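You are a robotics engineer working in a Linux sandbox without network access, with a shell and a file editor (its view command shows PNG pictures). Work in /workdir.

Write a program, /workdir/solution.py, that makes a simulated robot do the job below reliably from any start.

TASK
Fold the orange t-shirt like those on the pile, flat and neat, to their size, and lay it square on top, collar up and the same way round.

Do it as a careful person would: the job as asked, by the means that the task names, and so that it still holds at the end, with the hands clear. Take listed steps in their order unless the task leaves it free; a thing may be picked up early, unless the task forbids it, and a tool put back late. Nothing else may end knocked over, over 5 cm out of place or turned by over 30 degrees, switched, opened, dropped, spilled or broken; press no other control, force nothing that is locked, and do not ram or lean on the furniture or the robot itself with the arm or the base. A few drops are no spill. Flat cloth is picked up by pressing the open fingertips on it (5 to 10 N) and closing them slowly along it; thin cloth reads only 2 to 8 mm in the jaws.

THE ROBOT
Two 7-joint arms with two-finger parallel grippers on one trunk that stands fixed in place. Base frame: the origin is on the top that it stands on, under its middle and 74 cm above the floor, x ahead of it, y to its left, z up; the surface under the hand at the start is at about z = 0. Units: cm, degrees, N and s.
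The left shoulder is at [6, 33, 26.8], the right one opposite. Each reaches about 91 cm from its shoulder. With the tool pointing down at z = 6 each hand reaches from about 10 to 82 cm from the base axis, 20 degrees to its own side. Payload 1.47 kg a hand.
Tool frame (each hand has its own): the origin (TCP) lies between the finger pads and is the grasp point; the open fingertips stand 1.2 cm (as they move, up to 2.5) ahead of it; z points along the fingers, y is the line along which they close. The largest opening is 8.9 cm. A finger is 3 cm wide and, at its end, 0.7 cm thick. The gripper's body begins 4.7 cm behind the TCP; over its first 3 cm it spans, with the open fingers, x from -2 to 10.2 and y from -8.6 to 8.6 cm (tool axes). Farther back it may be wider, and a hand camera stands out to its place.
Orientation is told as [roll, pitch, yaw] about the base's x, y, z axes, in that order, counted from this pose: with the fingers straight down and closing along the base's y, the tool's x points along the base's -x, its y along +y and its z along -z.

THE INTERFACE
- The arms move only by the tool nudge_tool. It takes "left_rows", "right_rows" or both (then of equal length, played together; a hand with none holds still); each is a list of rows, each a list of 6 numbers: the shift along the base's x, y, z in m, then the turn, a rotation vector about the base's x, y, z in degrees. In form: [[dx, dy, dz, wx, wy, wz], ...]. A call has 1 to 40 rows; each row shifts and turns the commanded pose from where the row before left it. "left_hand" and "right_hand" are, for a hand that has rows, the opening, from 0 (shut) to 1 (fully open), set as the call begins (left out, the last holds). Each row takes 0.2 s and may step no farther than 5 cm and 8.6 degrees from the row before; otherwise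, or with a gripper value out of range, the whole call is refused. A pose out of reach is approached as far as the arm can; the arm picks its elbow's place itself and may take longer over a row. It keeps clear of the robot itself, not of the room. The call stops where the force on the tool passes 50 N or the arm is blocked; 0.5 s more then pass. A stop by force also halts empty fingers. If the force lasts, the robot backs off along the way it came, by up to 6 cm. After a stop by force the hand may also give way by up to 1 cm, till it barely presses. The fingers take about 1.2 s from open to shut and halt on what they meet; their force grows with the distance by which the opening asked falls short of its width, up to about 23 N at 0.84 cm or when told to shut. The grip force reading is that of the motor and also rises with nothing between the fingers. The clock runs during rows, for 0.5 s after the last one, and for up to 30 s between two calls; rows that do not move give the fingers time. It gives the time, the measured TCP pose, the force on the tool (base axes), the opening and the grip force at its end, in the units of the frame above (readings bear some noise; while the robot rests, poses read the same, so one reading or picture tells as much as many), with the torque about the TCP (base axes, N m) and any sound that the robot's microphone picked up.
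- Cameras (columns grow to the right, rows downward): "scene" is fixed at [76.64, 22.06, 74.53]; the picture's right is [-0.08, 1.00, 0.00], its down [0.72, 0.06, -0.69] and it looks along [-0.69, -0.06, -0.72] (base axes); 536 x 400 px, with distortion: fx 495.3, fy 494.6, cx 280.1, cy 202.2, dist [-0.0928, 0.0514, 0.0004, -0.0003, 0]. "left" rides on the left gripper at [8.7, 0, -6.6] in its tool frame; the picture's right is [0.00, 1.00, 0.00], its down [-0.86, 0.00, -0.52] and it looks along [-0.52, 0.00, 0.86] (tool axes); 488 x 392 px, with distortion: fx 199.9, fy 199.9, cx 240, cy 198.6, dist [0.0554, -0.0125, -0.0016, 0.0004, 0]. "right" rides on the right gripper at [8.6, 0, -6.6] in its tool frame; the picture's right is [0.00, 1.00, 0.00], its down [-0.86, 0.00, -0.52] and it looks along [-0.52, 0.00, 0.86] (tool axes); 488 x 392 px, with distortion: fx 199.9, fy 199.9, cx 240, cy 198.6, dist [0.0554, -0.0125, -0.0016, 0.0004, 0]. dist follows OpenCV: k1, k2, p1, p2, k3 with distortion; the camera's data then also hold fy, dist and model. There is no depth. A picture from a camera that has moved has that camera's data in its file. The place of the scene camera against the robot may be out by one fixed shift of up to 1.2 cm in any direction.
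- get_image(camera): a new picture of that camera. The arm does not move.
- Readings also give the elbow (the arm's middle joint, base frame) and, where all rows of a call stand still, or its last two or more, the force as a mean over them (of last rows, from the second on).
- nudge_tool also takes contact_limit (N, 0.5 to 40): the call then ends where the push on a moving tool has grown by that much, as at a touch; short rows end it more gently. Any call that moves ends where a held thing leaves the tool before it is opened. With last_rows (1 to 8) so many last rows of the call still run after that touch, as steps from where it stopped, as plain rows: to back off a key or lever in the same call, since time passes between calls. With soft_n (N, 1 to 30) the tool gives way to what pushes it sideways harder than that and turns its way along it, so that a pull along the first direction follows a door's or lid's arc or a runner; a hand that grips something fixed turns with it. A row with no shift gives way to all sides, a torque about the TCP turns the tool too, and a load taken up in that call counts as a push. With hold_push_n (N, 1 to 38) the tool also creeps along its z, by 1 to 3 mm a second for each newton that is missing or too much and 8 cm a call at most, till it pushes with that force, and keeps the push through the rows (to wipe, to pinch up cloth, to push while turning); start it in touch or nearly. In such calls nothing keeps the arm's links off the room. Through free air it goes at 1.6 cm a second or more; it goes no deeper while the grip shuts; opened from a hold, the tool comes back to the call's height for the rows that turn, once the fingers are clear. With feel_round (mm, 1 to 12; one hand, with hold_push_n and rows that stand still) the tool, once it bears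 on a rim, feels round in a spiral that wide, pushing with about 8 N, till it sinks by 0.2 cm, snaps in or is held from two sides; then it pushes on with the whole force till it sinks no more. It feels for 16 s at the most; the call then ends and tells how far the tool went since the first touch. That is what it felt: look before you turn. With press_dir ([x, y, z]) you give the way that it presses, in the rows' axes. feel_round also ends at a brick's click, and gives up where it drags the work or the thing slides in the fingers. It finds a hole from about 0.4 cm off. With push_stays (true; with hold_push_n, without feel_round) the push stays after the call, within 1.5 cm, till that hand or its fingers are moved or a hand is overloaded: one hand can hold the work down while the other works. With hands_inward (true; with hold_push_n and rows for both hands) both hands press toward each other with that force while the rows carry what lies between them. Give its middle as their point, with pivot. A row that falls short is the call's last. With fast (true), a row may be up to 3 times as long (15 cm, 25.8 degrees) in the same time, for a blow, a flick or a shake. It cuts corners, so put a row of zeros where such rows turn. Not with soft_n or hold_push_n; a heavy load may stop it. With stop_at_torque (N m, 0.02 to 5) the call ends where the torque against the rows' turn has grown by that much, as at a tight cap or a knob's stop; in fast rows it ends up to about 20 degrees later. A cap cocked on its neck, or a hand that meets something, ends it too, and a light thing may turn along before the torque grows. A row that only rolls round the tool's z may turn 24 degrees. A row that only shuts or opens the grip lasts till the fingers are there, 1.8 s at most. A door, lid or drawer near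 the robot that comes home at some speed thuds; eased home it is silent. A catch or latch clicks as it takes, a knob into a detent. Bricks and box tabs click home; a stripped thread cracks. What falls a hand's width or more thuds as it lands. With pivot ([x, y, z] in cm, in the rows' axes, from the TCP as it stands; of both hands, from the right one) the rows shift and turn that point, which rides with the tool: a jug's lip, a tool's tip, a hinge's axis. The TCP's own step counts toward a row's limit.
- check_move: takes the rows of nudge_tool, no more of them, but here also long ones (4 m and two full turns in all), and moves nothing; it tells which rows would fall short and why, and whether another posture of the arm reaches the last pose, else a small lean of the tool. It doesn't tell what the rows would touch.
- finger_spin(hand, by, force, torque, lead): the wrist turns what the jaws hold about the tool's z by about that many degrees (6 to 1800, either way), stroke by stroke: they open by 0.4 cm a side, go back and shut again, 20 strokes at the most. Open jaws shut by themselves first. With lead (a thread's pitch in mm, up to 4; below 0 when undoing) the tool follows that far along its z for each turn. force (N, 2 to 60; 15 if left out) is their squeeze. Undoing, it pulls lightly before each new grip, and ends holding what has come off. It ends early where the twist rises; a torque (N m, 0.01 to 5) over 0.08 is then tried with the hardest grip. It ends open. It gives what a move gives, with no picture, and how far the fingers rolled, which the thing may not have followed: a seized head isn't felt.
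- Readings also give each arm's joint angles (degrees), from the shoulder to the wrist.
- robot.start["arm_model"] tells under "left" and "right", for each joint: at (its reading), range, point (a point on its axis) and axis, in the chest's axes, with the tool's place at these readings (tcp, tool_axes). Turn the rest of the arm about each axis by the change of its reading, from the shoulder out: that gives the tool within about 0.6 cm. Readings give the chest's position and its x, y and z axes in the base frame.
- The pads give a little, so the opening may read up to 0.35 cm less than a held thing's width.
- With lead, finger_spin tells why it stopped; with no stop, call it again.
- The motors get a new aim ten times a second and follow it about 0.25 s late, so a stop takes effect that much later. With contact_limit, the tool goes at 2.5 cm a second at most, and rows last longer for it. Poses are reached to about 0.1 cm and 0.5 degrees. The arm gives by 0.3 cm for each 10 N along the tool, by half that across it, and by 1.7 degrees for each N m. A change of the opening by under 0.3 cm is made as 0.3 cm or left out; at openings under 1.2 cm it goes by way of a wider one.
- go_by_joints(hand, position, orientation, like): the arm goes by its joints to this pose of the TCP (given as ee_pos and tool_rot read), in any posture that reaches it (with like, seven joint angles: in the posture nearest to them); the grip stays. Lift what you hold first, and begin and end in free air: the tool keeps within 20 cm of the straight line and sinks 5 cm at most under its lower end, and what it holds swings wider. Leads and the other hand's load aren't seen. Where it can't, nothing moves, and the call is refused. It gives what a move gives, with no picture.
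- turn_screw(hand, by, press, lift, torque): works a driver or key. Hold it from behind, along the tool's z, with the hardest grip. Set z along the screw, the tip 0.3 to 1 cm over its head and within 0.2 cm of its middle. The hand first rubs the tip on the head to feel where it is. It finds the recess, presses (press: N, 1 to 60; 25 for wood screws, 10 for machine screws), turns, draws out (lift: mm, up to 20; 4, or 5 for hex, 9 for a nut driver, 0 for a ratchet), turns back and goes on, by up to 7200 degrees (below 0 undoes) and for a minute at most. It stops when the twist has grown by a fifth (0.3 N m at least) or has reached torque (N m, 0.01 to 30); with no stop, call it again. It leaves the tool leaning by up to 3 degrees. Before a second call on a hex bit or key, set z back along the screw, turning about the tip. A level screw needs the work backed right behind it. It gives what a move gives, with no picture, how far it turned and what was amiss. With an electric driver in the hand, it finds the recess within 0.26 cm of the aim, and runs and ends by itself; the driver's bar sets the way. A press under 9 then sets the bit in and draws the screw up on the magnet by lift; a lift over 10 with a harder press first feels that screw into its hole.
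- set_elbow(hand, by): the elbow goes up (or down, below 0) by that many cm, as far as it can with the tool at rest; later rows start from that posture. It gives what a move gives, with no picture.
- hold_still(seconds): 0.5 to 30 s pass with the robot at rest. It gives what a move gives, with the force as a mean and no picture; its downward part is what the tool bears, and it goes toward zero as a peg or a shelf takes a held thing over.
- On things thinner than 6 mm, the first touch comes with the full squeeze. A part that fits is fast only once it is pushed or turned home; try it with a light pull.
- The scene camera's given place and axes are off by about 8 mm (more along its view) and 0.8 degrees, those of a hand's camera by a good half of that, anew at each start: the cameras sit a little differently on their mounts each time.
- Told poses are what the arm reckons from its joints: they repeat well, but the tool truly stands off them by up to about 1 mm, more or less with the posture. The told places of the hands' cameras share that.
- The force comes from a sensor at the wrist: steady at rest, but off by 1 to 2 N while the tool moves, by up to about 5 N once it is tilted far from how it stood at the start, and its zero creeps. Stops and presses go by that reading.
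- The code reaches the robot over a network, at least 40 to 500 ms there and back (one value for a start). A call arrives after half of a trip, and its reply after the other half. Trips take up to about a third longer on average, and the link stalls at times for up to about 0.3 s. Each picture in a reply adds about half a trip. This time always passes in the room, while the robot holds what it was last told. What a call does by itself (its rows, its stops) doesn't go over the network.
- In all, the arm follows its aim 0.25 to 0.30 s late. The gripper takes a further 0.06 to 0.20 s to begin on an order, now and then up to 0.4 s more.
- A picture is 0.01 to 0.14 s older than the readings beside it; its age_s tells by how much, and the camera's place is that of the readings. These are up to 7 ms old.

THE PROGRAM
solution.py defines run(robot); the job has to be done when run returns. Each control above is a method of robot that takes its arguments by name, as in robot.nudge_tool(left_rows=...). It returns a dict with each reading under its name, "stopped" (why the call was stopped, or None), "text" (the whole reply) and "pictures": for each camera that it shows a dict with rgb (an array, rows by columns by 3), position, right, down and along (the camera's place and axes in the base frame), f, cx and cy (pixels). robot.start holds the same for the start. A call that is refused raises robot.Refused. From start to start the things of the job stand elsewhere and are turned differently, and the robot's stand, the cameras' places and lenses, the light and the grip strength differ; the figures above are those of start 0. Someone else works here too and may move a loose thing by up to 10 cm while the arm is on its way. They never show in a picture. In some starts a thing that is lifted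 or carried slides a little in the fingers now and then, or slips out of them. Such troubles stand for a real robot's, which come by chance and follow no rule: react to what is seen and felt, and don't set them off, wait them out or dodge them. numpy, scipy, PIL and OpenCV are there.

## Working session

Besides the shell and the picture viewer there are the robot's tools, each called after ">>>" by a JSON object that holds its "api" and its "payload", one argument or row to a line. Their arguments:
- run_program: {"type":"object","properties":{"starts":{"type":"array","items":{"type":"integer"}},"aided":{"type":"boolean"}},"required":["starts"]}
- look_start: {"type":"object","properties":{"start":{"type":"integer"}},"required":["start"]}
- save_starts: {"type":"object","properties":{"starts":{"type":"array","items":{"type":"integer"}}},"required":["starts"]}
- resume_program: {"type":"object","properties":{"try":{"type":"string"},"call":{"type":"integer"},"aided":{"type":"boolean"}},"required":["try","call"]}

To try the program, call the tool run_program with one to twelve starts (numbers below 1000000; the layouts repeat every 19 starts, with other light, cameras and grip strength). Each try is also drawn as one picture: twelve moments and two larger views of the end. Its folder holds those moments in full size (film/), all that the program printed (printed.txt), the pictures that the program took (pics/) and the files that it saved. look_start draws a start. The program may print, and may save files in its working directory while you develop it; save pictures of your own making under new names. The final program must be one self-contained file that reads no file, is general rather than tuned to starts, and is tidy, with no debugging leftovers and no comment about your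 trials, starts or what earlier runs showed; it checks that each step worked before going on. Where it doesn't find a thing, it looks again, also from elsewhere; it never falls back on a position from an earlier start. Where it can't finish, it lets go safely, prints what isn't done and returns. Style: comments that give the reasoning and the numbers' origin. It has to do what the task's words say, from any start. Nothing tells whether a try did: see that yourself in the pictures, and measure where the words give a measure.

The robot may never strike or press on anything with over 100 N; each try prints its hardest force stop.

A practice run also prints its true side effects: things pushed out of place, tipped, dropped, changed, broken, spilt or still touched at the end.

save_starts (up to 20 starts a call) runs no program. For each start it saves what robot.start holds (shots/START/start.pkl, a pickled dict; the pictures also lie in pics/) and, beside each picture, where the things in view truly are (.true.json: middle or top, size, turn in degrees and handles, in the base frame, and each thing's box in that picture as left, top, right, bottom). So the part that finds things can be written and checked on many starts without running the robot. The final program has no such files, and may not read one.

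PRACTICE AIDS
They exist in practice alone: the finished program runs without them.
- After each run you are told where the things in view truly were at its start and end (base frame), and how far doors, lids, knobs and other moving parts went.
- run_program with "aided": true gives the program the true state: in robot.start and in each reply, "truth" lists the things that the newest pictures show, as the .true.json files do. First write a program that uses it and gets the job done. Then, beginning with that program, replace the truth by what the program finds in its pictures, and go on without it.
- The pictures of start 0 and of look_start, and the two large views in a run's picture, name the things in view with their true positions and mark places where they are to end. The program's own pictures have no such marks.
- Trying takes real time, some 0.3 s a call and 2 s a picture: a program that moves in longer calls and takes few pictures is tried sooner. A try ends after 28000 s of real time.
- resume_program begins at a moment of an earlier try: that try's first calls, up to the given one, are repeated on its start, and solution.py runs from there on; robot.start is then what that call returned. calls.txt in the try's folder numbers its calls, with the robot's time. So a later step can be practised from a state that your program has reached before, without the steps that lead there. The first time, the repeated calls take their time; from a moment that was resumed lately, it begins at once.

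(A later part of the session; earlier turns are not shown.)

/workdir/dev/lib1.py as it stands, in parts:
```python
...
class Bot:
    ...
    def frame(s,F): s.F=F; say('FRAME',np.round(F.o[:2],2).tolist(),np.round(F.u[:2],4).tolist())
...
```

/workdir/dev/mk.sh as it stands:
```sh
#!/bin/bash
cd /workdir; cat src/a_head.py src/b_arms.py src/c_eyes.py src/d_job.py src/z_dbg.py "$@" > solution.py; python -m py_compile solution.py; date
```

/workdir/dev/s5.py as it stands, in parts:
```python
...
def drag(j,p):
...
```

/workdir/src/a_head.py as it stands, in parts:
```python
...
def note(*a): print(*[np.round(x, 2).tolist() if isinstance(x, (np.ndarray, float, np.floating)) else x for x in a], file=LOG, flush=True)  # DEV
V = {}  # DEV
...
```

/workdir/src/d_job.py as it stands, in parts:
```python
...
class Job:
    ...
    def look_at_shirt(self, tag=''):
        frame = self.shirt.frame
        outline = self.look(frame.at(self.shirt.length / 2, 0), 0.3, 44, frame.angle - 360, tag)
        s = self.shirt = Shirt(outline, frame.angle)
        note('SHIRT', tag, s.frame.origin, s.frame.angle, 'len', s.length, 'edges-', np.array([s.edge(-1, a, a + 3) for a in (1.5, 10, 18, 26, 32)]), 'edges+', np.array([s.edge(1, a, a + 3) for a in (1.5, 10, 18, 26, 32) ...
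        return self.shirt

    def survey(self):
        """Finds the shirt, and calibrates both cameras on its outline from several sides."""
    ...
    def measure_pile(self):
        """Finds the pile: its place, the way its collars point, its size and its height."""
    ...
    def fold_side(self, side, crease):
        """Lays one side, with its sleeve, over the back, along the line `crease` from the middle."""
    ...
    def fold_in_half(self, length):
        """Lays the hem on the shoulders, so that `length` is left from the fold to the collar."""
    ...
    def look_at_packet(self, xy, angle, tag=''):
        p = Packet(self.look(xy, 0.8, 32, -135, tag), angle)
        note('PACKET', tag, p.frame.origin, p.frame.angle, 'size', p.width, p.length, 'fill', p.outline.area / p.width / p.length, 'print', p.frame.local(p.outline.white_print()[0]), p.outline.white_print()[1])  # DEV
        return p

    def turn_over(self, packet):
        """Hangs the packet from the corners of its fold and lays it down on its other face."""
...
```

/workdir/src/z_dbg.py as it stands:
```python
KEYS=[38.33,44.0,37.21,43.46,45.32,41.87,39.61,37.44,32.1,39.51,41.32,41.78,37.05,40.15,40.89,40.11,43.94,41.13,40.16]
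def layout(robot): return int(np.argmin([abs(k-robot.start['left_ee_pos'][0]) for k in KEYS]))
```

View /workdir/tmp/a.png

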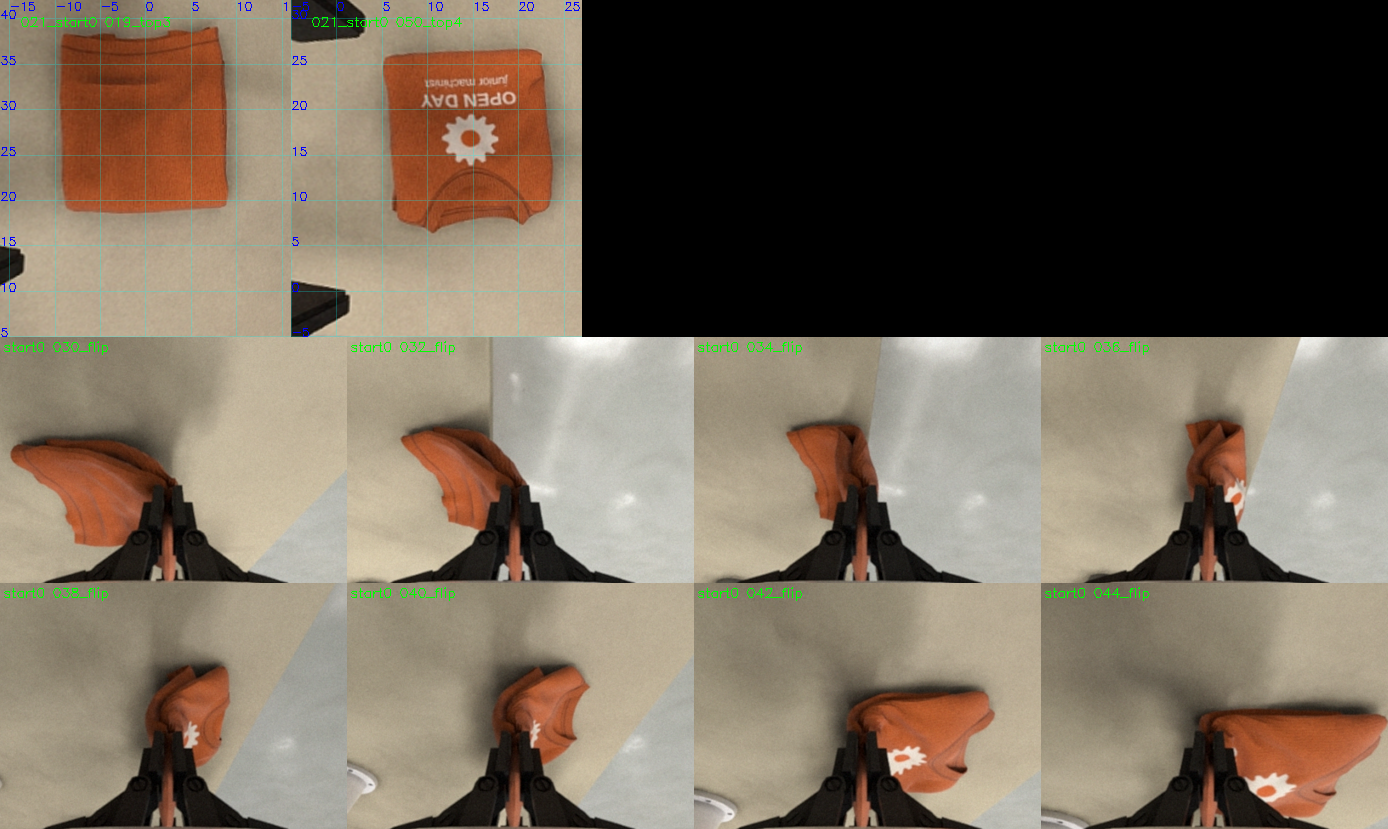

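```bash
cd /workdir && cat > tmp/r.py <<'E'
def run(robot):
    V.update(same=1,apex=-8,zc=7,zt=5)
    V.update({1:dict(),3:dict(zc=9),5:dict(zt=3),6:dict(zc=8,zp=11),7:dict(apex=-7,d=10),8:dict(apex=-9,zt=7),9:dict(d=14),12:dict(fstep=3.5),13:dict(),15:dict(apex=-9,zc=9,zp=12),
              16:dict(apex=-7,zt=3),18:dict(zc=6,zp=8)}.get(layout(robot),{}))
    j=Job(robot)
    try:
        j.survey(); j.F0=j.shirt.frame; j.measure_pile()
        W=j.pile.width+0.3
        for side in (1,-1):
            j.look_at_shirt('top%d'%(side<0)); j.fold_side(side,W/2)
        s=j.look_at_shirt('top2')
        p=j.look_at_packet(j.fold_in_half(20.5),s.frame.angle,'top3')
        p=j.look_at_packet(*j.turn_over(p),'top4')
        drag(j,p)
    except Trouble as e: print('STOP',e); note('STOP',e)
E
dev/mk.sh dev/s5.py tmp/r.py
```

```text
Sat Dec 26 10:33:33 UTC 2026
```

>>> {"api": "run_program", "payload": {
  "starts": [1,3,5,6,7,8,9,12,13,15,16,18],
  "aided": true
}}

```text
start 1: the program ran to its end; ended at 189 s after 111 calls; force stops 0; side effects: none; picture: runs/022_start1/film.png
truly, at the start (base frame, cm): orange t-shirt middle [30.2, 14.2, 0.2], its own corners (two of the hem, then the upper outer ends) [[55.7, 13.8, 0.2], [37.4, -10.2, 0.3], [8.2, 2.1, 0.3], [36.2, 38.7, 0.3]], the middle of its top edge [15.9, 25.2, 0.2], 100% lying open; folded orange t-shirt middle [66.7, 46.0, 5.1], turned 20.0 degrees; folded orange t-shirt middle [67.0, 46.4, 3.0], turned 21.0 degrees; folded orange t-shirt middle [66.7, 45.6, 1.0], turned 18.0 degrees; hard hat middle [46.6, 87.7, 7.0], turned 125.0 degrees
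truly, at the end (base frame, cm): orange t-shirt middle [68.1, 44.8, 7.2], its own corners (two of the hem, then the upper outer ends) [[61.7, 51.8, 7.1], [70.0, 55.2, 6.6], [63.3, 46.2, 7.1], [71.3, 47.5, 8.2]], the middle of its top edge [66.2, 54.7, 6.3], 29% lying open; folded orange t-shirt middle [66.8, 45.7, 5.1], turned 19.0 degrees; folded orange t-shirt middle [67.0, 46.4, 3.0], turned 21.0 degrees; folded orange t-shirt middle [66.7, 45.6, 1.0], turned 18.0 degrees; hard hat middle [46.6, 87.7, 7.0], turned 125.0 degrees

start 3: the program ran to its end; ended at 207 s after 111 calls; force stops 0; side effects: none; picture: runs/022_start3/film.png
truly, at the start (base frame, cm): orange t-shirt middle [33.3, 15.7, 0.2], its own corners (two of the hem, then the upper outer ends) [[58.6, 13.3, 0.2], [38.5, -9.2, 0.3], [10.4, 5.3, 0.3], [41.2, 39.6, 0.3]], the middle of its top edge [19.9, 27.8, 0.2], 100% lying open; folded orange t-shirt middle [68.2, 40.9, 5.1], turned 26.0 degrees; folded orange t-shirt middle [68.3, 41.4, 3.0], turned 27.0 degrees; folded orange t-shirt middle [68.1, 40.5, 1.0], turned 25.0 degrees; hard hat middle [46.7, 87.7, 7.0], turned 125.0 degrees
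truly, at the end (base frame, cm): orange t-shirt middle [69.3, 39.9, 7.3], its own corners (two of the hem, then the upper outer ends) [[62.5, 46.4, 6.9], [70.1, 48.6, 7.0], [66.1, 40.0, 6.8], [71.5, 43.5, 7.2]], the middle of its top edge [64.4, 49.3, 6.3], 30% lying open; folded orange t-shirt middle [68.2, 40.9, 5.1], turned 26.0 degrees; folded orange t-shirt middle [68.3, 41.4, 3.0], turned 27.0 degrees; folded orange t-shirt middle [68.1, 40.5, 1.0], turned 25.0 degrees

start 5: the program ran to its end; ended at 222 s after 111 calls; force stops 0; side effects: none; picture: runs/022_start5/film.png
truly, at the start (base frame, cm): orange t-shirt middle [33.1, 20.1, 0.2], its own corners (two of the hem, then the upper outer ends) [[58.2, 16.2, 0.2], [36.9, -5.1, 0.3], [9.7, 11.0, 0.3], [42.3, 43.5, 0.3]], the middle of its top edge [20.4, 32.8, 0.2], 100% lying open; folded orange t-shirt middle [61.9, 43.8, 5.1], turned 17.0 degrees; folded orange t-shirt middle [62.2, 44.1, 3.0], turned 18.0 degrees; folded orange t-shirt middle [61.9, 43.3, 1.0], turned 16.0 degrees; hard hat middle [46.7, 87.7, 7.0], turned 125.0 degrees
truly, at the end (base frame, cm): orange t-shirt middle [62.5, 42.4, 7.5], its own corners (two of the hem, then the upper outer ends) [[55.8, 48.7, 6.9], [64.8, 51.6, 6.6], [57.5, 44.0, 7.1], [65.5, 46.9, 7.8]], the middle of its top edge [59.0, 52.5, 6.3], 28% lying open; folded orange t-shirt middle [62.0, 43.4, 5.1], turned 17.0 degrees; folded orange t-shirt middle [62.2, 44.1, 3.0], turned 18.0 degrees; folded orange t-shirt middle [61.9, 43.3, 1.0], turned 16.0 degrees; hard hat middle [46.7, 87.7, 7.0], turned 125.0 degrees

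start 6: the program ran to its end; ended at 229 s after 111 calls; force stops 0; side effects: none; picture: runs/022_start6/film.png
truly, at the start (base frame, cm): orange t-shirt middle [28.9, 14.2, 0.2], its own corners (two of the hem, then the upper outer ends) [[54.3, 12.1, 0.2], [34.5, -10.6, 0.3], [6.2, 3.4, 0.3], [36.3, 38.2, 0.3]], the middle of its top edge [15.3, 26.0, 0.2], 100% lying open; folded orange t-shirt middle [63.3, 38.9, 5.1], turned 14.0 degrees; folded orange t-shirt middle [63.7, 39.1, 3.0], turned 15.0 degrees; folded orange t-shirt middle [63.2, 38.2, 1.0], turned 13.0 degrees; hard hat middle [46.7, 87.7, 7.0], turned 125.0 degrees
truly, at the end (base frame, cm): orange t-shirt middle [64.3, 37.7, 7.3], its own corners (two of the hem, then the upper outer ends) [[58.3, 44.9, 6.8], [67.7, 47.4, 6.6], [60.0, 39.0, 7.0], [68.1, 40.2, 8.1]], the middle of its top edge [63.9, 48.0, 6.3], 29% lying open; folded orange t-shirt middle [63.3, 38.9, 5.1], turned 14.0 degrees; folded orange t-shirt middle [63.7, 39.1, 3.0], turned 15.0 degrees; folded orange t-shirt middle [63.2, 38.2, 1.0], turned 13.0 degrees

start 7: the program ran to its end; ended at 218 s after 111 calls; force stops 0; side effects: none; picture: runs/022_start7/film.png
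truly, at the start (base frame, cm): orange t-shirt middle [31.2, 16.9, 0.2], its own corners (two of the hem, then the upper outer ends) [[56.6, 17.8, 0.2], [39.6, -7.1, 0.3], [9.9, 3.6, 0.3], [35.9, 41.6, 0.3]], the middle of its top edge [16.3, 27.1, 0.2], 100% lying open; folded orange t-shirt middle [63.0, 44.6, 5.1], turned 65.0 degrees; folded orange t-shirt middle [62.4, 44.7, 3.0], turned 66.0 degrees; folded orange t-shirt middle [62.7, 44.0, 1.0], turned 64.0 degrees
truly, at the end (base frame, cm): orange t-shirt middle [64.8, 44.5, 7.3], its own corners (two of the hem, then the upper outer ends) [[54.3, 43.9, 6.8], [58.7, 52.5, 6.8], [60.8, 41.8, 7.0], [64.0, 49.4, 7.7]], the middle of its top edge [56.3, 49.7, 6.3], 29% lying open; folded orange t-shirt middle [63.1, 44.6, 5.1], turned 65.0 degrees; folded orange t-shirt middle [62.4, 44.7, 3.0], turned 66.0 degrees; folded orange t-shirt middle [62.7, 44.0, 1.0], turned 64.0 degrees; hard hat middle [46.6, 87.7, 7.0], turned 125.0 degrees

start 8: the program crashed; ended at 1 s after 1 calls; force stops 0; side effects: none; picture: runs/022_start8/film.png
truly, at the start (base frame, cm): orange t-shirt middle [34.3, 15.1, 0.2], its own corners (two of the hem, then the upper outer ends) [[59.2, 10.4, 0.2], [37.2, -10.1, 0.3], [10.5, 6.8, 0.3], [44.2, 38.2, 0.3]], the middle of its top edge [22.0, 28.3, 0.2], 100% lying open; folded orange t-shirt middle [65.7, 46.2, 5.1], turned 35.0 degrees; folded orange t-shirt middle [65.6, 46.7, 3.0], turned 37.0 degrees; folded orange t-shirt middle [65.5, 45.9, 1.0], turned 34.0 degrees
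truly, at the end (base frame, cm): orange t-shirt middle [34.3, 15.1, 0.2], its own corners (two of the hem, then the upper outer ends) [[59.2, 10.4, 0.2], [37.2, -10.1, 0.3], [10.5, 6.8, 0.3], [44.2, 38.2, 0.3]], the middle of its top edge [22.0, 28.3, 0.2], 100% lying open; folded orange t-shirt middle [65.7, 46.2, 5.1], turned 35.0 degrees; folded orange t-shirt middle [65.6, 46.7, 3.0], turned 37.0 degrees; folded orange t-shirt middle [65.5, 45.9, 1.0], turned 34.0 degrees
Traceback (most recent call last):
  File "solution.py", line 709, in run
    j.survey(); j.F0=j.shirt.frame; j.measure_pile()
    ~~~~~~~~^^
  File "solution.py", line 474, in survey
    outlines = [self.look(np.array([31.0, 15.0]), 0.3, 44, -215, 'first')]
                ~~~~~~~~~^^^^^^^^^^^^^^^^^^^^^^^^^^^^^^^^^^^^^^^^^^^^^^^^
  File "solution.py", line 453, in look
    self.arms.move({"left": way, "right": [self.arms.raised("right", 14)]}, FULL_OPEN)
    ~~~~~~~~~~~~~~^^^^^^^^^^^^^^^^^^^^^^^^^^^^^^^^^^^^^^^^^^^^^^^^^^^^^^^^^^^^^^^^^^^^
  File "solution.py", line 163, in move
    self._play({hand: track[1:] for hand, track in tracks.items()}, opening)
    ~~~~~~~~~~^^^^^^^^^^^^^^^^^^^^^^^^^^^^^^^^^^^^^^^^^^^^^^^^^^^^^^^^^^^^^^
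  File "solution.py", line 136, in _play
    self._read(self.robot.nudge_tool(**call), goal)
               ~~~~~~~~~~~~~~~~~~~~~^^^^^^^^
Refused: row 1 steps farther than a row can; nothing moved

start 9: the program ran to its end; ended at 192 s after 111 calls; force stops 0; side effects: none; picture: runs/022_start9/film.png
truly, at the start (base frame, cm): orange t-shirt middle [32.3, 13.1, 0.2], its own corners (two of the hem, then the upper outer ends) [[57.6, 10.2, 0.2], [37.1, -11.9, 0.3], [9.2, 3.1, 0.3], [40.6, 36.8, 0.3]], the middle of its top edge [19.1, 25.3, 0.2], 100% lying open; folded orange t-shirt middle [64.7, 41.3, 5.1], turned 57.0 degrees; folded orange t-shirt middle [64.1, 41.5, 3.0], turned 58.0 degrees; folded orange t-shirt middle [64.3, 40.7, 1.0], turned 56.0 degrees; hard hat middle [46.6, 87.7, 7.0], turned 125.0 degrees
truly, at the end (base frame, cm): orange t-shirt middle [66.8, 41.3, 7.7], its own corners (two of the hem, then the upper outer ends) [[58.4, 42.2, 7.0], [63.2, 48.8, 6.8], [61.8, 40.1, 8.4], [67.2, 46.2, 7.5]], the middle of its top edge [58.3, 48.1, 6.3], 27% lying open; folded orange t-shirt middle [65.1, 41.0, 5.1], turned 57.0 degrees; folded orange t-shirt middle [64.1, 41.5, 3.0], turned 58.0 degrees; folded orange t-shirt middle [64.3, 40.7, 1.0], turned 56.0 degrees

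start 12: the program ran to its end; ended at 207 s after 110 calls; force stops 0; side effects: none; picture: runs/022_start12/film.png
truly, at the start (base frame, cm): orange t-shirt middle [33.0, 12.6, 0.2], its own corners (two of the hem, then the upper outer ends) [[58.2, 8.6, 0.2], [36.7, -12.5, 0.3], [9.5, 3.7, 0.3], [42.3, 36.0, 0.3]], the middle of its top edge [20.4, 25.5, 0.2], 100% lying open; folded orange t-shirt middle [65.0, 47.5, 5.1], turned 55.0 degrees; folded orange t-shirt middle [64.4, 47.7, 3.0], turned 57.0 degrees; folded orange t-shirt middle [64.5, 46.9, 1.0], turned 54.0 degrees
truly, at the end (base frame, cm): orange t-shirt middle [67.2, 47.3, 7.5], its own corners (two of the hem, then the upper outer ends) [[56.7, 48.6, 6.8], [62.8, 55.8, 6.9], [64.1, 45.2, 8.1], [67.9, 50.5, 8.1]], the middle of its top edge [59.5, 53.6, 6.3], 27% lying open; folded orange t-shirt middle [65.4, 47.2, 5.1], turned 55.0 degrees; folded orange t-shirt middle [64.4, 47.7, 3.0], turned 56.0 degrees; folded orange t-shirt middle [64.5, 46.9, 1.0], turned 54.0 degrees; hard hat middle [46.6, 87.7, 7.0], turned 125.0 degrees

start 13: the program ran to its end; ended at 192 s after 111 calls; force stops 0; side effects: none; picture: runs/022_start13/film.png
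truly, at the start (base frame, cm): orange t-shirt middle [28.4, 13.5, 0.2], its own corners (two of the hem, then the upper outer ends) [[53.6, 10.2, 0.2], [32.7, -11.5, 0.3], [5.2, 4.0, 0.3], [37.2, 37.1, 0.3]], the middle of its top edge [15.5, 26.1, 0.2], 100% lying open; folded orange t-shirt middle [59.8, 35.0, 5.1], turned 77.0 degrees; folded orange t-shirt middle [59.7, 35.5, 3.0], turned 78.0 degrees; folded orange t-shirt middle [60.1, 34.7, 1.0], turned 75.0 degrees; hard hat middle [43.1, 84.1, 7.0], turned 125.0 degrees
truly, at the end (base frame, cm): orange t-shirt middle [61.6, 35.9, 7.3], its own corners (two of the hem, then the upper outer ends) [[52.6, 35.1, 6.9], [55.2, 42.1, 7.0], [58.1, 32.6, 7.0], [60.3, 40.6, 7.3]], the middle of its top edge [51.9, 40.4, 6.3], 29% lying open; folded orange t-shirt middle [59.8, 35.0, 5.1], turned 77.0 degrees; folded orange t-shirt middle [59.7, 35.5, 3.0], turned 78.0 degrees; folded orange t-shirt middle [60.1, 34.7, 1.0], turned 75.0 degrees

start 15: the program ran to its end; ended at 213 s after 111 calls; force stops 0; side effects: none; picture: runs/022_start15/film.png
truly, at the start (base frame, cm): orange t-shirt middle [29.2, 11.5, 0.2], its own corners (two of the hem, then the upper outer ends) [[54.5, 9.2, 0.2], [34.5, -13.4, 0.3], [6.4, 1.0, 0.3], [36.9, 35.4, 0.3]], the middle of its top edge [15.7, 23.5, 0.2], 100% lying open; folded orange t-shirt middle [62.2, 41.4, 5.1], turned 77.0 degrees; folded orange t-shirt middle [62.1, 41.8, 3.0], turned 78.0 degrees; folded orange t-shirt middle [62.4, 41.1, 1.0], turned 75.0 degrees
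truly, at the end (base frame, cm): orange t-shirt middle [63.6, 41.2, 7.3], its own corners (two of the hem, then the upper outer ends) [[54.3, 39.8, 6.9], [56.9, 47.4, 7.0], [60.1, 37.4, 7.0], [62.5, 45.5, 8.1]], the middle of its top edge [53.7, 44.9, 6.3], 29% lying open; folded orange t-shirt middle [62.2, 41.4, 5.1], turned 77.0 degrees; folded orange t-shirt middle [62.1, 41.8, 3.0], turned 78.0 degrees; folded orange t-shirt middle [62.4, 41.1, 1.0], turned 75.0 degrees

start 16: the program ran to its end; ended at 193 s after 111 calls; force stops 0; side effects: none; picture: runs/022_start16/film.png
truly, at the start (base frame, cm): orange t-shirt middle [34.7, 16.0, 0.2], its own corners (two of the hem, then the upper outer ends) [[59.4, 10.1, 0.2], [36.4, -9.4, 0.3], [10.6, 8.9, 0.3], [45.8, 38.6, 0.3]], the middle of its top edge [23.1, 29.7, 0.2], 100% lying open; folded orange t-shirt middle [63.7, 44.5, 5.1], turned 62.0 degrees; folded orange t-shirt middle [63.1, 44.6, 3.0], turned 63.0 degrees; folded orange t-shirt middle [63.4, 43.9, 1.0], turned 60.0 degrees; hard hat middle [46.7, 87.7, 7.0], turned 125.0 degrees
truly, at the end (base frame, cm): orange t-shirt middle [65.3, 44.7, 7.4], its own corners (two of the hem, then the upper outer ends) [[55.8, 46.8, 7.0], [60.6, 54.3, 6.9], [61.7, 42.6, 7.0], [65.8, 49.4, 7.8]], the middle of its top edge [57.2, 50.7, 6.3], 28% lying open; folded orange t-shirt middle [64.0, 44.3, 5.1], turned 62.0 degrees; folded orange t-shirt middle [63.1, 44.6, 3.0], turned 63.0 degrees; folded orange t-shirt middle [63.4, 43.9, 1.0], turned 60.0 degrees; hard hat middle [46.7, 87.7, 7.0], turned 125.0 degrees

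start 18: the program ran to its end; ended at 200 s after 111 calls; force stops 0; side effects: none; picture: runs/022_start18/film.png
truly, at the start (base frame, cm): orange t-shirt middle [30.6, 14.5, 0.2], its own corners (two of the hem, then the upper outer ends) [[55.9, 11.7, 0.2], [35.5, -10.5, 0.3], [7.6, 4.4, 0.3], [38.8, 38.3, 0.3]], the middle of its top edge [17.4, 26.7, 0.2], 100% lying open; folded orange t-shirt middle [64.7, 46.8, 5.1], turned 38.0 degrees; folded orange t-shirt middle [64.6, 47.4, 3.0], turned 39.0 degrees; folded orange t-shirt middle [64.6, 46.5, 1.0], turned 36.0 degrees; hard hat middle [46.7, 87.7, 7.0], turned 125.0 degrees
truly, at the end (base frame, cm): orange t-shirt middle [66.5, 45.8, 7.2], its own corners (two of the hem, then the upper outer ends) [[59.2, 51.8, 7.0], [64.7, 55.9, 6.8], [62.1, 44.5, 7.0], [68.6, 49.4, 8.0]], the middle of its top edge [60.3, 53.7, 6.6], 28% lying open; folded orange t-shirt middle [64.9, 46.5, 5.1], turned 37.0 degrees; folded orange t-shirt middle [64.6, 47.4, 3.0], turned 39.0 degrees; folded orange t-shirt middle [64.6, 46.5, 1.0], turned 36.0 degrees; hard hat middle [46.7, 87.7, 7.0], turned 125.0 degrees
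```

```bash
cd /workdir && ls && ls src dev && wc -l src/* dev/s5.py && cat src/a_head.py src/b_arms.py
```

```text
__pycache__
dev
pics
runs
shots
solution.py
src
start0
tmp
dev:
crop.py
e1.py
e2.py
e3.py
e4.py
e5.py
e6.py
e7.py
e8.py
e9.py
elb.py
kin.py
lay.py
lg.sh
lib0.py
lib1.py
mk.sh
mont.py
resume.py
s1.py
s2.py
s3.py
s4.py
s5.py
steps1.py
sum.sh
t1.py
t2.py
t3.py
tops.py
tp.py
tr.py
vis.py

src:
a_head.py
b_arms.py
c_eyes.py
d_job.py
z_dbg.py
   56 src/a_head.py
  128 src/b_arms.py
  207 src/c_eyes.py
  283 src/d_job.py
    2 src/z_dbg.py
   26 dev/s5.py
  702 total
"""Fold the orange t-shirt to the size of those on the pile and lay it on top of them."""
import itertools

import cv2
import numpy as np
from scipy.optimize import least_squares
from scipy.spatial import cKDTree
from scipy.spatial.transform import Rotation

HANDS = ("left", "right")
UP = np.array([0.0, 0.0, 1.0])
SHOULDER = {"left": np.array([6.0, 33.0]), "right": np.array([6.0, -33.0])}
FULL_OPEN = 8.9         # cm, the jaws' largest opening
TIP = 2.5               # cm from the TCP to the tips of the shut fingers
LENS = np.array([-8.7, 0.0, 9.1])   # hand camera from those tips, hand upright at yaw 0
import pickle, time  # DEV
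LOG = open('log.txt', 'w')  # DEV
T0 = time.time()  # DEV
def note(*a): print(*[np.round(x, 2).tolist() if isinstance(x, (np.ndarray, float, np.floating)) else x for x in a], file=LOG, flush=True)  # DEV
V = {}  # DEV


class Trouble(Exception):
    """A step did not go as planned; the caller looks again and may repeat it."""


def unit(degrees):
    return np.array([np.cos(np.radians(degrees)), np.sin(np.radians(degrees))])


def heading(vector):
    return np.degrees(np.arctan2(vector[1], vector[0]))


def nearest_turn(angle, to, period=360.0):
    """The equivalent of `angle` that lies closest to `to`."""
    return to + (angle - to + period / 2) % period - period / 2


class Frame:
    """Axes on the table: u runs toward a garment's collar, v to the right of that."""

    def __init__(self, origin, angle):
        self.origin, self.angle = np.array(origin, float), angle
        self.u, self.v = unit(angle), unit(angle - 90)

    def at(self, u, v):
        return self.origin + u * self.u + v * self.v

    def local(self, points):
        return (np.asarray(points) - self.origin) @ np.array([self.u, self.v]).T

    def moved(self, u, v):
        return Frame(self.at(u, v), self.angle)


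# ---------------------------------------------------------------- moving the hands

def pose(xy, z, yaw, lean=(0.0, 0.0)):
    """A hand's pose: where its shut fingertips are, its yaw and its lean.

    The lean is a level vector, in degrees, toward which the fingers point. The yaw is not
    wrapped: the wrist turns from about 355 to 5 degrees short of the arm's own heading, and
    straight blends of these poses then never cross its stop.
    """
    return np.array([xy[0], xy[1], z, yaw, lean[0], lean[1]], float)


def tilt(lean):
    return Rotation.from_rotvec([lean[1], -lean[0], 0.0], degrees=True)


def tcp_of(p):
    turn = tilt(p[4:]) * Rotation.from_euler("z", p[3], degrees=True)
    return p[:3] + TIP * turn.apply(UP), turn


def view_pose(xy, height, yaw, pitch=15.0):
    """Puts the hand's camera over xy. It looks 31 degrees in toward the fingers; pitched by
    half of that, what lies straight below it shows well clear of them."""
    p = pose(xy, height, yaw, -pitch * unit(yaw))
    p[:3] -= tcp_of(p)[1].apply(LENS)
    return p


def within_reach(hand, p):
    """Leans a hand about its fingertips, as far as its wrist needs to stay in a good range.

    By the arm's model the wrist is 27 cm up the tool, and the arm is stretched with it 63 cm
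    from the shoulder (plus an offset of 7.6). Close in, the elbow backs out behind the
    shoulder, where the left arm has the wall: the inner bound keeps it within 10 cm.
    """
    outward, p = unit(heading(p[:2] - SHOULDER[hand])), p.copy()
    inner = np.interp(p[2], [1, 3, 6, 9, 13, 21], [11.5, 16, 21.5, 25.5, 27.5, 28.5])
    for _ in range(4):
        wrist = p[:3] + tilt(p[4:]).apply(np.r_[-7.6 * outward, 27]) - np.r_[SHOULDER[hand], 26.8]
        excess = max(np.linalg.norm(wrist) - 63, 0) - max(inner - wrist[:2] @ outward, 0)
        p[4:] += np.degrees(excess / 27) * outward
    return p


class Arms:
    def __init__(self, robot):
        self.robot = robot
        self.at = {hand: np.zeros(6) for hand in HANDS}
        self.n = 0  # DEV
        self._read(robot.start, self.at)

    def _read(self, reply, expected):
        self.reply = reply
        for hand in HANDS:
            turn = Rotation.from_euler("xyz", reply[hand + "_tool_rot"], degrees=True)
            fingers = turn.apply(-UP)
            lean = fingers[:2] * np.degrees(1 / np.sinc(np.arccos(min(1.0, -fingers[2])) / np.pi))
            yaw = heading((tilt(lean).inv() * turn).apply([1.0, 0.0, 0.0]))
            tip = np.array(reply[hand + "_ee_pos"]) + TIP * fingers
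            self.at[hand] = pose(tip, tip[2], nearest_turn(yaw, expected[hand][3]), lean)

    def width(self, hand):
        return self.reply[hand + "_width"]

    def _play(self, tracks, opening, **options):
        """Plays equally long lists of poses, one pose a row, in calls of up to 40 rows."""
        count = len(next(iter(tracks.values())))
        for first in range(0, count, 40):
            call = dict(options)
            for hand, track in tracks.items():
                stations = [tcp_of(p) for p in [self.at[hand]] + track[first:first + 40]]
                call[hand + "_rows"] = [
                    np.r_[(b - a) / 100, (rb * ra.inv()).as_rotvec(degrees=True)].tolist()
                    for (a, ra), (b, rb) in zip(stations, stations[1:])]
                if opening is not None:
                    call[hand + "_hand"] = min(1.0, opening / FULL_OPEN)
            goal = {hand: tracks[hand][:first + 40][-1] if hand in tracks else self.at[hand]
                    for hand in HANDS}
            self._read(self.robot.nudge_tool(**call), goal)
            self.n += 1; d = self.reply  # DEV
            note(f"[{self.n}] t={d['time_s']} real={time.time()-T0:.0f} rows={len(call[hand + '_rows'])} open={opening}", options, d['stopped'] or '', *[l for l in d['text'].split('\n') if 'reach' in l or 'short' in l or 'sound' in l or 'heard' in l])  # DEV
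            for h in tracks: note('    ', h[0], np.round(self.at[h], 1), 'F', d[h + '_force'], 'w', d[h + '_width'], 'g', d[h + '_grasp_force'], 'q', [int(q) for q in d[h + '_joint angles']])  # DEV
            if self.reply["stopped"]:
                raise Trouble(self.reply["stopped"])
            for hand in tracks:
                # Poses are met to 0.1 cm; only a pressing hand may be higher or lower.
                axes = 2 if "hold_push_n" in options else 3
                if np.linalg.norm((self.at[hand] - goal[hand])[:axes]) > 1.5:
                    raise Trouble(f"the {hand} hand fell short of its aim")

    def move(self, ways, opening=None, step=4.2):
        """Takes each hand through its poses, in step with the other, `step` cm a row at most."""
        tracks = {hand: [self.at[hand]] for hand in ways}
        for leg in range(max(len(way) for way in ways.values())):
            ends = {hand: way[min(leg, len(way) - 1)] for hand, way in ways.items()}
            for rows in itertools.count(1):
                legs = {hand: [within_reach(hand, p) for p in np.linspace(tracks[hand][-1], end, rows + 1)[1:]]
                        for hand, end in ends.items()}
                steps = np.concatenate([np.diff(tracks[hand][-1:] + legs[hand], axis=0) for hand in ways])
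                # A row may turn by 8.6 degrees.
                if rows == 90 or (np.linalg.norm(steps[:, :3], axis=1).max() <= step
                                  and np.linalg.norm(steps[:, 3:], axis=1).max() <= 8.0):
                    break
            for hand in ways:
                tracks[hand] += legs[hand]
        self._play({hand: track[1:] for hand, track in tracks.items()}, opening)

    def stay(self, hands, rows, opening=None, **options):
        self._play({hand: [self.at[hand]] * rows for hand in hands}, opening, **options)

    def right_left_elbow(self):
        """Brings the left elbow back over its arm; dodging the other arm swings it to the wall."""
        p = self.at["left"]
        arm = heading(p[:2] - SHOULDER["left"])
        place, turn = tcp_of(p)
        self._read(self.robot.go_by_joints(
            hand="left", position=place.tolist(), orientation=turn.as_euler("xyz", degrees=True).tolist(),
            like=[-arm, 0, 0, 116, 0, 62, p[3] - arm + 180]), self.at)
        self.n += 1; note(f'[{self.n}] elbow', self.reply['time_s'], self.reply['left_joint angles'], self.reply['stopped'])  # DEV

    def raised(self, hand, z):
        """The hand's pose as it stands, but at least z high."""
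        p = self.at[hand].copy()
        p[2] = max(p[2], z)
        return p
```

```bash
cd /workdir && cat src/c_eyes.py
```

```text
# ---------------------------------------------------------------- seeing

class Shot:
    """One picture of a hand's camera, with the outlines of the orange things in it."""

    def __init__(self, hand, picture, mounts):
        self.hand, self.picture, self.mounts = hand, picture, mounts
        self.rgb = cv2.GaussianBlur(np.asarray(picture["rgb"], np.float32), (0, 0), 0.7)
        self.matrix = np.array([[picture["f"], 0, picture["cx"]],
                                [0, picture["fy"], picture["cy"]], [0, 0, 1.0]])
        self.dist = np.array(picture["dist"], float)
        self.blobs = self._find_blobs()

    def _find_blobs(self):
        """Each as (rays of its outline, which of them are a true edge and not a hidden one)."""
        fine = cv2.resize(self.rgb, None, fx=2, fy=2, interpolation=cv2.INTER_LINEAR)
        red, green, blue = np.moveaxis(fine, 2, 0)
        # (R - G) / (R + G) is about 0.35 on the cloth and 0.05 on the table, in any light.
        dark = red < 0.27 * np.percentile(red, 80)
        orange = ((red - green) > 0.19 * (red + green + 10)) & (green > 0.9 * blue) & ~dark
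        orange = cv2.morphologyEx(orange.astype(np.uint8), cv2.MORPH_OPEN, np.ones((3, 3)))
        # The black fingers, the gripper's body at the bottom and the rim cut outlines off.
        hidden = cv2.morphologyEx(dark.astype(np.uint8), cv2.MORPH_OPEN, np.ones((9, 9)))
        hidden[-130:] = 1
        labels = cv2.connectedComponents(hidden)[1]
        hidden = (labels == labels[-1, 0]).astype(np.uint8)
        hidden[:1], hidden[:, :1], hidden[:, -1:] = 1, 1, 1
        hidden = cv2.dilate(hidden, np.ones((13, 13)))
        blobs = []
        for contour in cv2.findContours(orange, cv2.RETR_EXTERNAL, cv2.CHAIN_APPROX_NONE)[0]:
            if cv2.contourArea(contour) > 3000:
                pixels = contour[::2, 0]
                blobs.append((self.rays((pixels - 0.5) / 2), hidden[pixels[:, 1], pixels[:, 0]] == 0))
        return blobs

    def rays(self, pixels):
        flat = cv2.undistortPoints(np.asarray(pixels, float)[:, None], self.matrix, self.dist)[:, 0]
        return np.c_[flat, np.ones(len(flat))]

    def camera(self, mount=None):
        """Place and axes of the camera, with the mount's error (shift, turn) taken out."""
        mount = self.mounts[self.hand] if mount is None else mount
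        axes = np.array([self.picture[name] for name in ("right", "down", "along")], float).T
        return (np.array(self.picture["position"], float) + axes @ mount[:3],
                axes @ Rotation.from_rotvec(mount[3:], degrees=True).as_matrix())

    def on_plane(self, rays, z, mount=None):
        place, axes = self.camera(mount)
        ways = rays @ axes.T
        return place[:2] + ways[:, :2] * ((place[2] - z) / np.maximum(-ways[:, 2:], 0.05))

    def from_above(self, frame, us, vs, z):
        """The picture redrawn on the level z: a row for each of us, a column for each of vs."""
        u, v = np.meshgrid(us, vs, indexing="ij")
        points = np.c_[frame.at(u.reshape(-1, 1), v.reshape(-1, 1)), np.full(u.size, z)]
        place, axes = self.camera()
        pixels = cv2.projectPoints((points - place) @ axes, np.zeros(3), np.zeros(3),
                                   self.matrix, self.dist)[0]
        return cv2.remap(self.rgb, pixels.reshape(*u.shape, 2).astype(np.float32), None,
                         cv2.INTER_LINEAR)

    def outline_near(self, xy, z, least_area=120.0):
        """The orange thing on the level z that is nearest to xy, or None."""
        found = [Outline(self, rays, seen, z) for rays, seen in self.blobs]
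        found = [o for o in found if least_area < o.area < 2500]
        return max(found, default=None,
                   key=lambda o: cv2.pointPolygonTest(o.points.astype(np.float32), tuple(map(float, xy)), True))


class Outline:
    def __init__(self, shot, rays, seen, z):
        self.shot, self.rays, self.seen, self.z = shot, rays, seen, z
        self.points = shot.on_plane(rays, z)
        moments = cv2.moments(self.points.astype(np.float32))
        self.area = moments["m00"]
        self.centre = np.array([moments["m10"], moments["m01"]]) / max(self.area, 1e-6)
        self.whole = seen.mean() > 0.985

    def square_angle(self, near=0.0):
        """The direction, of four, that most of the outline runs along or across."""
        chords = np.roll(self.points, -10, 0) - np.roll(self.points, 10, 0)
        angles, lengths = heading(chords.T), np.hypot(*chords.T)
        best = max(range(90), key=lambda a: lengths[abs(nearest_turn(angles, a, 90) - a) < 5].sum())
        for _ in range(3):
            turned = nearest_turn(angles, best, 90)
            close = abs(turned - best) < 8
            best = np.average(turned[close], weights=lengths[close])
        return nearest_turn(best, near, 90)

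    def white_print(self):
        """The middle of the white print inside the outline, and the area it covers."""
        frame, grid = Frame(self.centre, 90), np.arange(-16, 16, 0.1)
        blue = self.shot.from_above(frame, grid, grid, self.z)[..., 2]
        inside = np.zeros(blue.shape, np.uint8)
        cv2.fillPoly(inside, [np.round((frame.local(self.points)[:, ::-1] + 16) / 0.1).astype(np.int32)], 1)
        inside = cv2.erode(inside, np.ones((15, 15))) > 0
        # The orange cloth has little blue in it; the print has three times as much or more.
        cloth = np.median(blue[inside])
        weight = np.clip((blue - 1.6 * cloth - 15) / (cloth + 15), 0, 1) * inside
        total = weight.sum() + 1e-6
        return frame.at(weight.sum(1) @ grid / total, weight.sum(0) @ grid / total), total * 0.01

    def share_on(self, other, xy, radius=11.0):
        """How much of what shows of this outline around xy lies on the other one."""
        near = self.points[self.seen & (np.linalg.norm(self.points - xy, axis=1) < radius)]
        return np.mean(cKDTree(other.points).query(near)[0] < 0.9) if len(near) > 20 else 0.0


class Shirt:
    """The shirt at its full length, in a frame set on the hem below the middle of the collar."""

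    def __init__(self, outline, angle=None):
        self.outline = outline
        if angle is None:
            # Of the four sides of an open shirt only the hem is a long straight edge.
            def flush(a):
                u = outline.points @ unit(a)
                return np.ptp(outline.points[u < u.min() + 1.5] @ unit(a - 90)) * np.sum(u < u.min() + 1.5)
            angle = max(outline.square_angle(135) + np.array([0, 90, -90, -180]), key=flush)
        frame = Frame(outline.centre, outline.square_angle(angle))
        u, v = frame.local(outline.points).T
        # The two ends of the collar, some 10 cm apart, are the highest points of the outline.
        ends = []
        for _ in range(2):
            free = abs(v - ends[0][1]) > 6 if ends else np.isfinite(v)
            peak = np.flatnonzero(free)[np.argmax(u[free])]
            ends.append((u[peak], v[(u > u[peak] - 0.3) & (abs(v - v[peak]) < 2)].mean()))
        top, middle = np.mean(ends, 0)
        hem = np.median(u[(u < u.min() + 4) & (abs(v - middle) < 6)])
        self.frame, self.length = frame.moved(hem, middle), top - hem
        self.u, self.v = self.frame.local(outline.points).T

    def edge(self, side, low, high):
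        """How far the edge on one side (+1 or -1) lies from the middle line, between two u."""
        return np.median(side * self.v[(side * self.v > 0) & (self.u > low) & (self.u < high)])

    def reach(self, side, low, high):
        """The same for the farthest point."""
        return np.max(side * self.v[(self.u > low) & (self.u < high)])

    def hem_corner(self, side):
        out = self.edge(side, 1.5, 4.5)
        beside = (side * self.v > out - 4) & (side * self.v < out - 1) & (self.u < 6)
        return np.array([np.median(self.u[beside]), side * out])

    def cuff(self, side):
        """The upper and the lower corner of a sleeve that stands out."""
        points, out = np.c_[self.u, self.v], side * self.v
        sleeve = points[(out > out.max() - 6) & (self.u > 0.4 * self.length)]
        return points[np.argmax(out)], sleeve[np.argmax(sleeve @ [-1.0, 0.3 * side])]


class Packet:
    """A folded shirt, in a frame set on its middle."""

    def __init__(self, outline, angle):
        self.outline = outline
        frame = Frame(outline.centre, outline.square_angle(angle))
        points = frame.local(outline.points)
        low, high = points.min(0), points.max(0)
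        self.frame = frame.moved(*(low + high) / 2)
        self.length, self.width = high - low
        self.u, self.v = self.frame.local(outline.points).T

    def fold_at(self, v):
        """The u of the folded edge, which lies opposite the collar."""
        return np.median(self.u[(self.u < 0) & (abs(self.v - v) < 1.5)])

    def edge(self, side, low, high):
        return np.median(side * self.v[(side * self.v > 0) & (self.u > low) & (self.u < high)])


def fit_mounts(outlines):
    """Finds how the two hand cameras sit on their mounts from views of one flat outline.

    The told camera poses are off by about 0.45 cm and 0.45 degrees, which would put an edge
    up to 1 cm wrong; the hands' own poses are good to 0.1 cm. So the errors are those that
    make all views agree. Returns them and the share of the outlines that then agrees.
    """
    def placed(errors):
        return [o.shot.on_plane(o.rays, o.z, errors.reshape(2, 6)[HANDS.index(o.shot.hand)])
                for o in outlines]

    def misfit(errors):
        points = placed(errors)
        gaps = [((points[i][mine] - points[j][theirs]) * normals).sum(1)
                for i, mine, j, theirs, normals in links]
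        # Neighbouring points err alike, so each counts as if it were only good to 0.8 cm.
        return np.concatenate([np.concatenate(gaps) / 0.8, errors / usual])

    errors, usual = np.zeros(12), np.tile([0.3, 0.3, 0.45, 0.3, 0.3, 0.3], 2)
    for reach in (2.0, 1.0, 0.5, 0.4):
        points, links, shares = placed(errors), [], np.eye(len(outlines))
        for i, j in itertools.permutations(range(len(outlines)), 2):
            mine = np.flatnonzero(outlines[i].seen)[::5]
            gap, theirs = cKDTree(points[j]).query(points[i][mine])
            shown = outlines[j].seen[theirs]
            keep = shown & (gap < reach)
            along = (np.roll(points[j], -4, 0) - np.roll(points[j], 4, 0))[theirs[keep]]
            normals = along[:, ::-1] * [1, -1] / (np.hypot(*along.T)[:, None] + 1e-9)
            links.append((i, mine[keep], j, theirs[keep], normals))
            shares[i, j] = keep.sum() / max(shown.sum(), 1)
        errors = least_squares(misfit, errors).x
    note('mounts', errors, 'shares', np.maximum(shares, shares.T).min(0))  # DEV
    return dict(zip(HANDS, errors.reshape(2, 6))), np.maximum(shares, shares.T).min()
```

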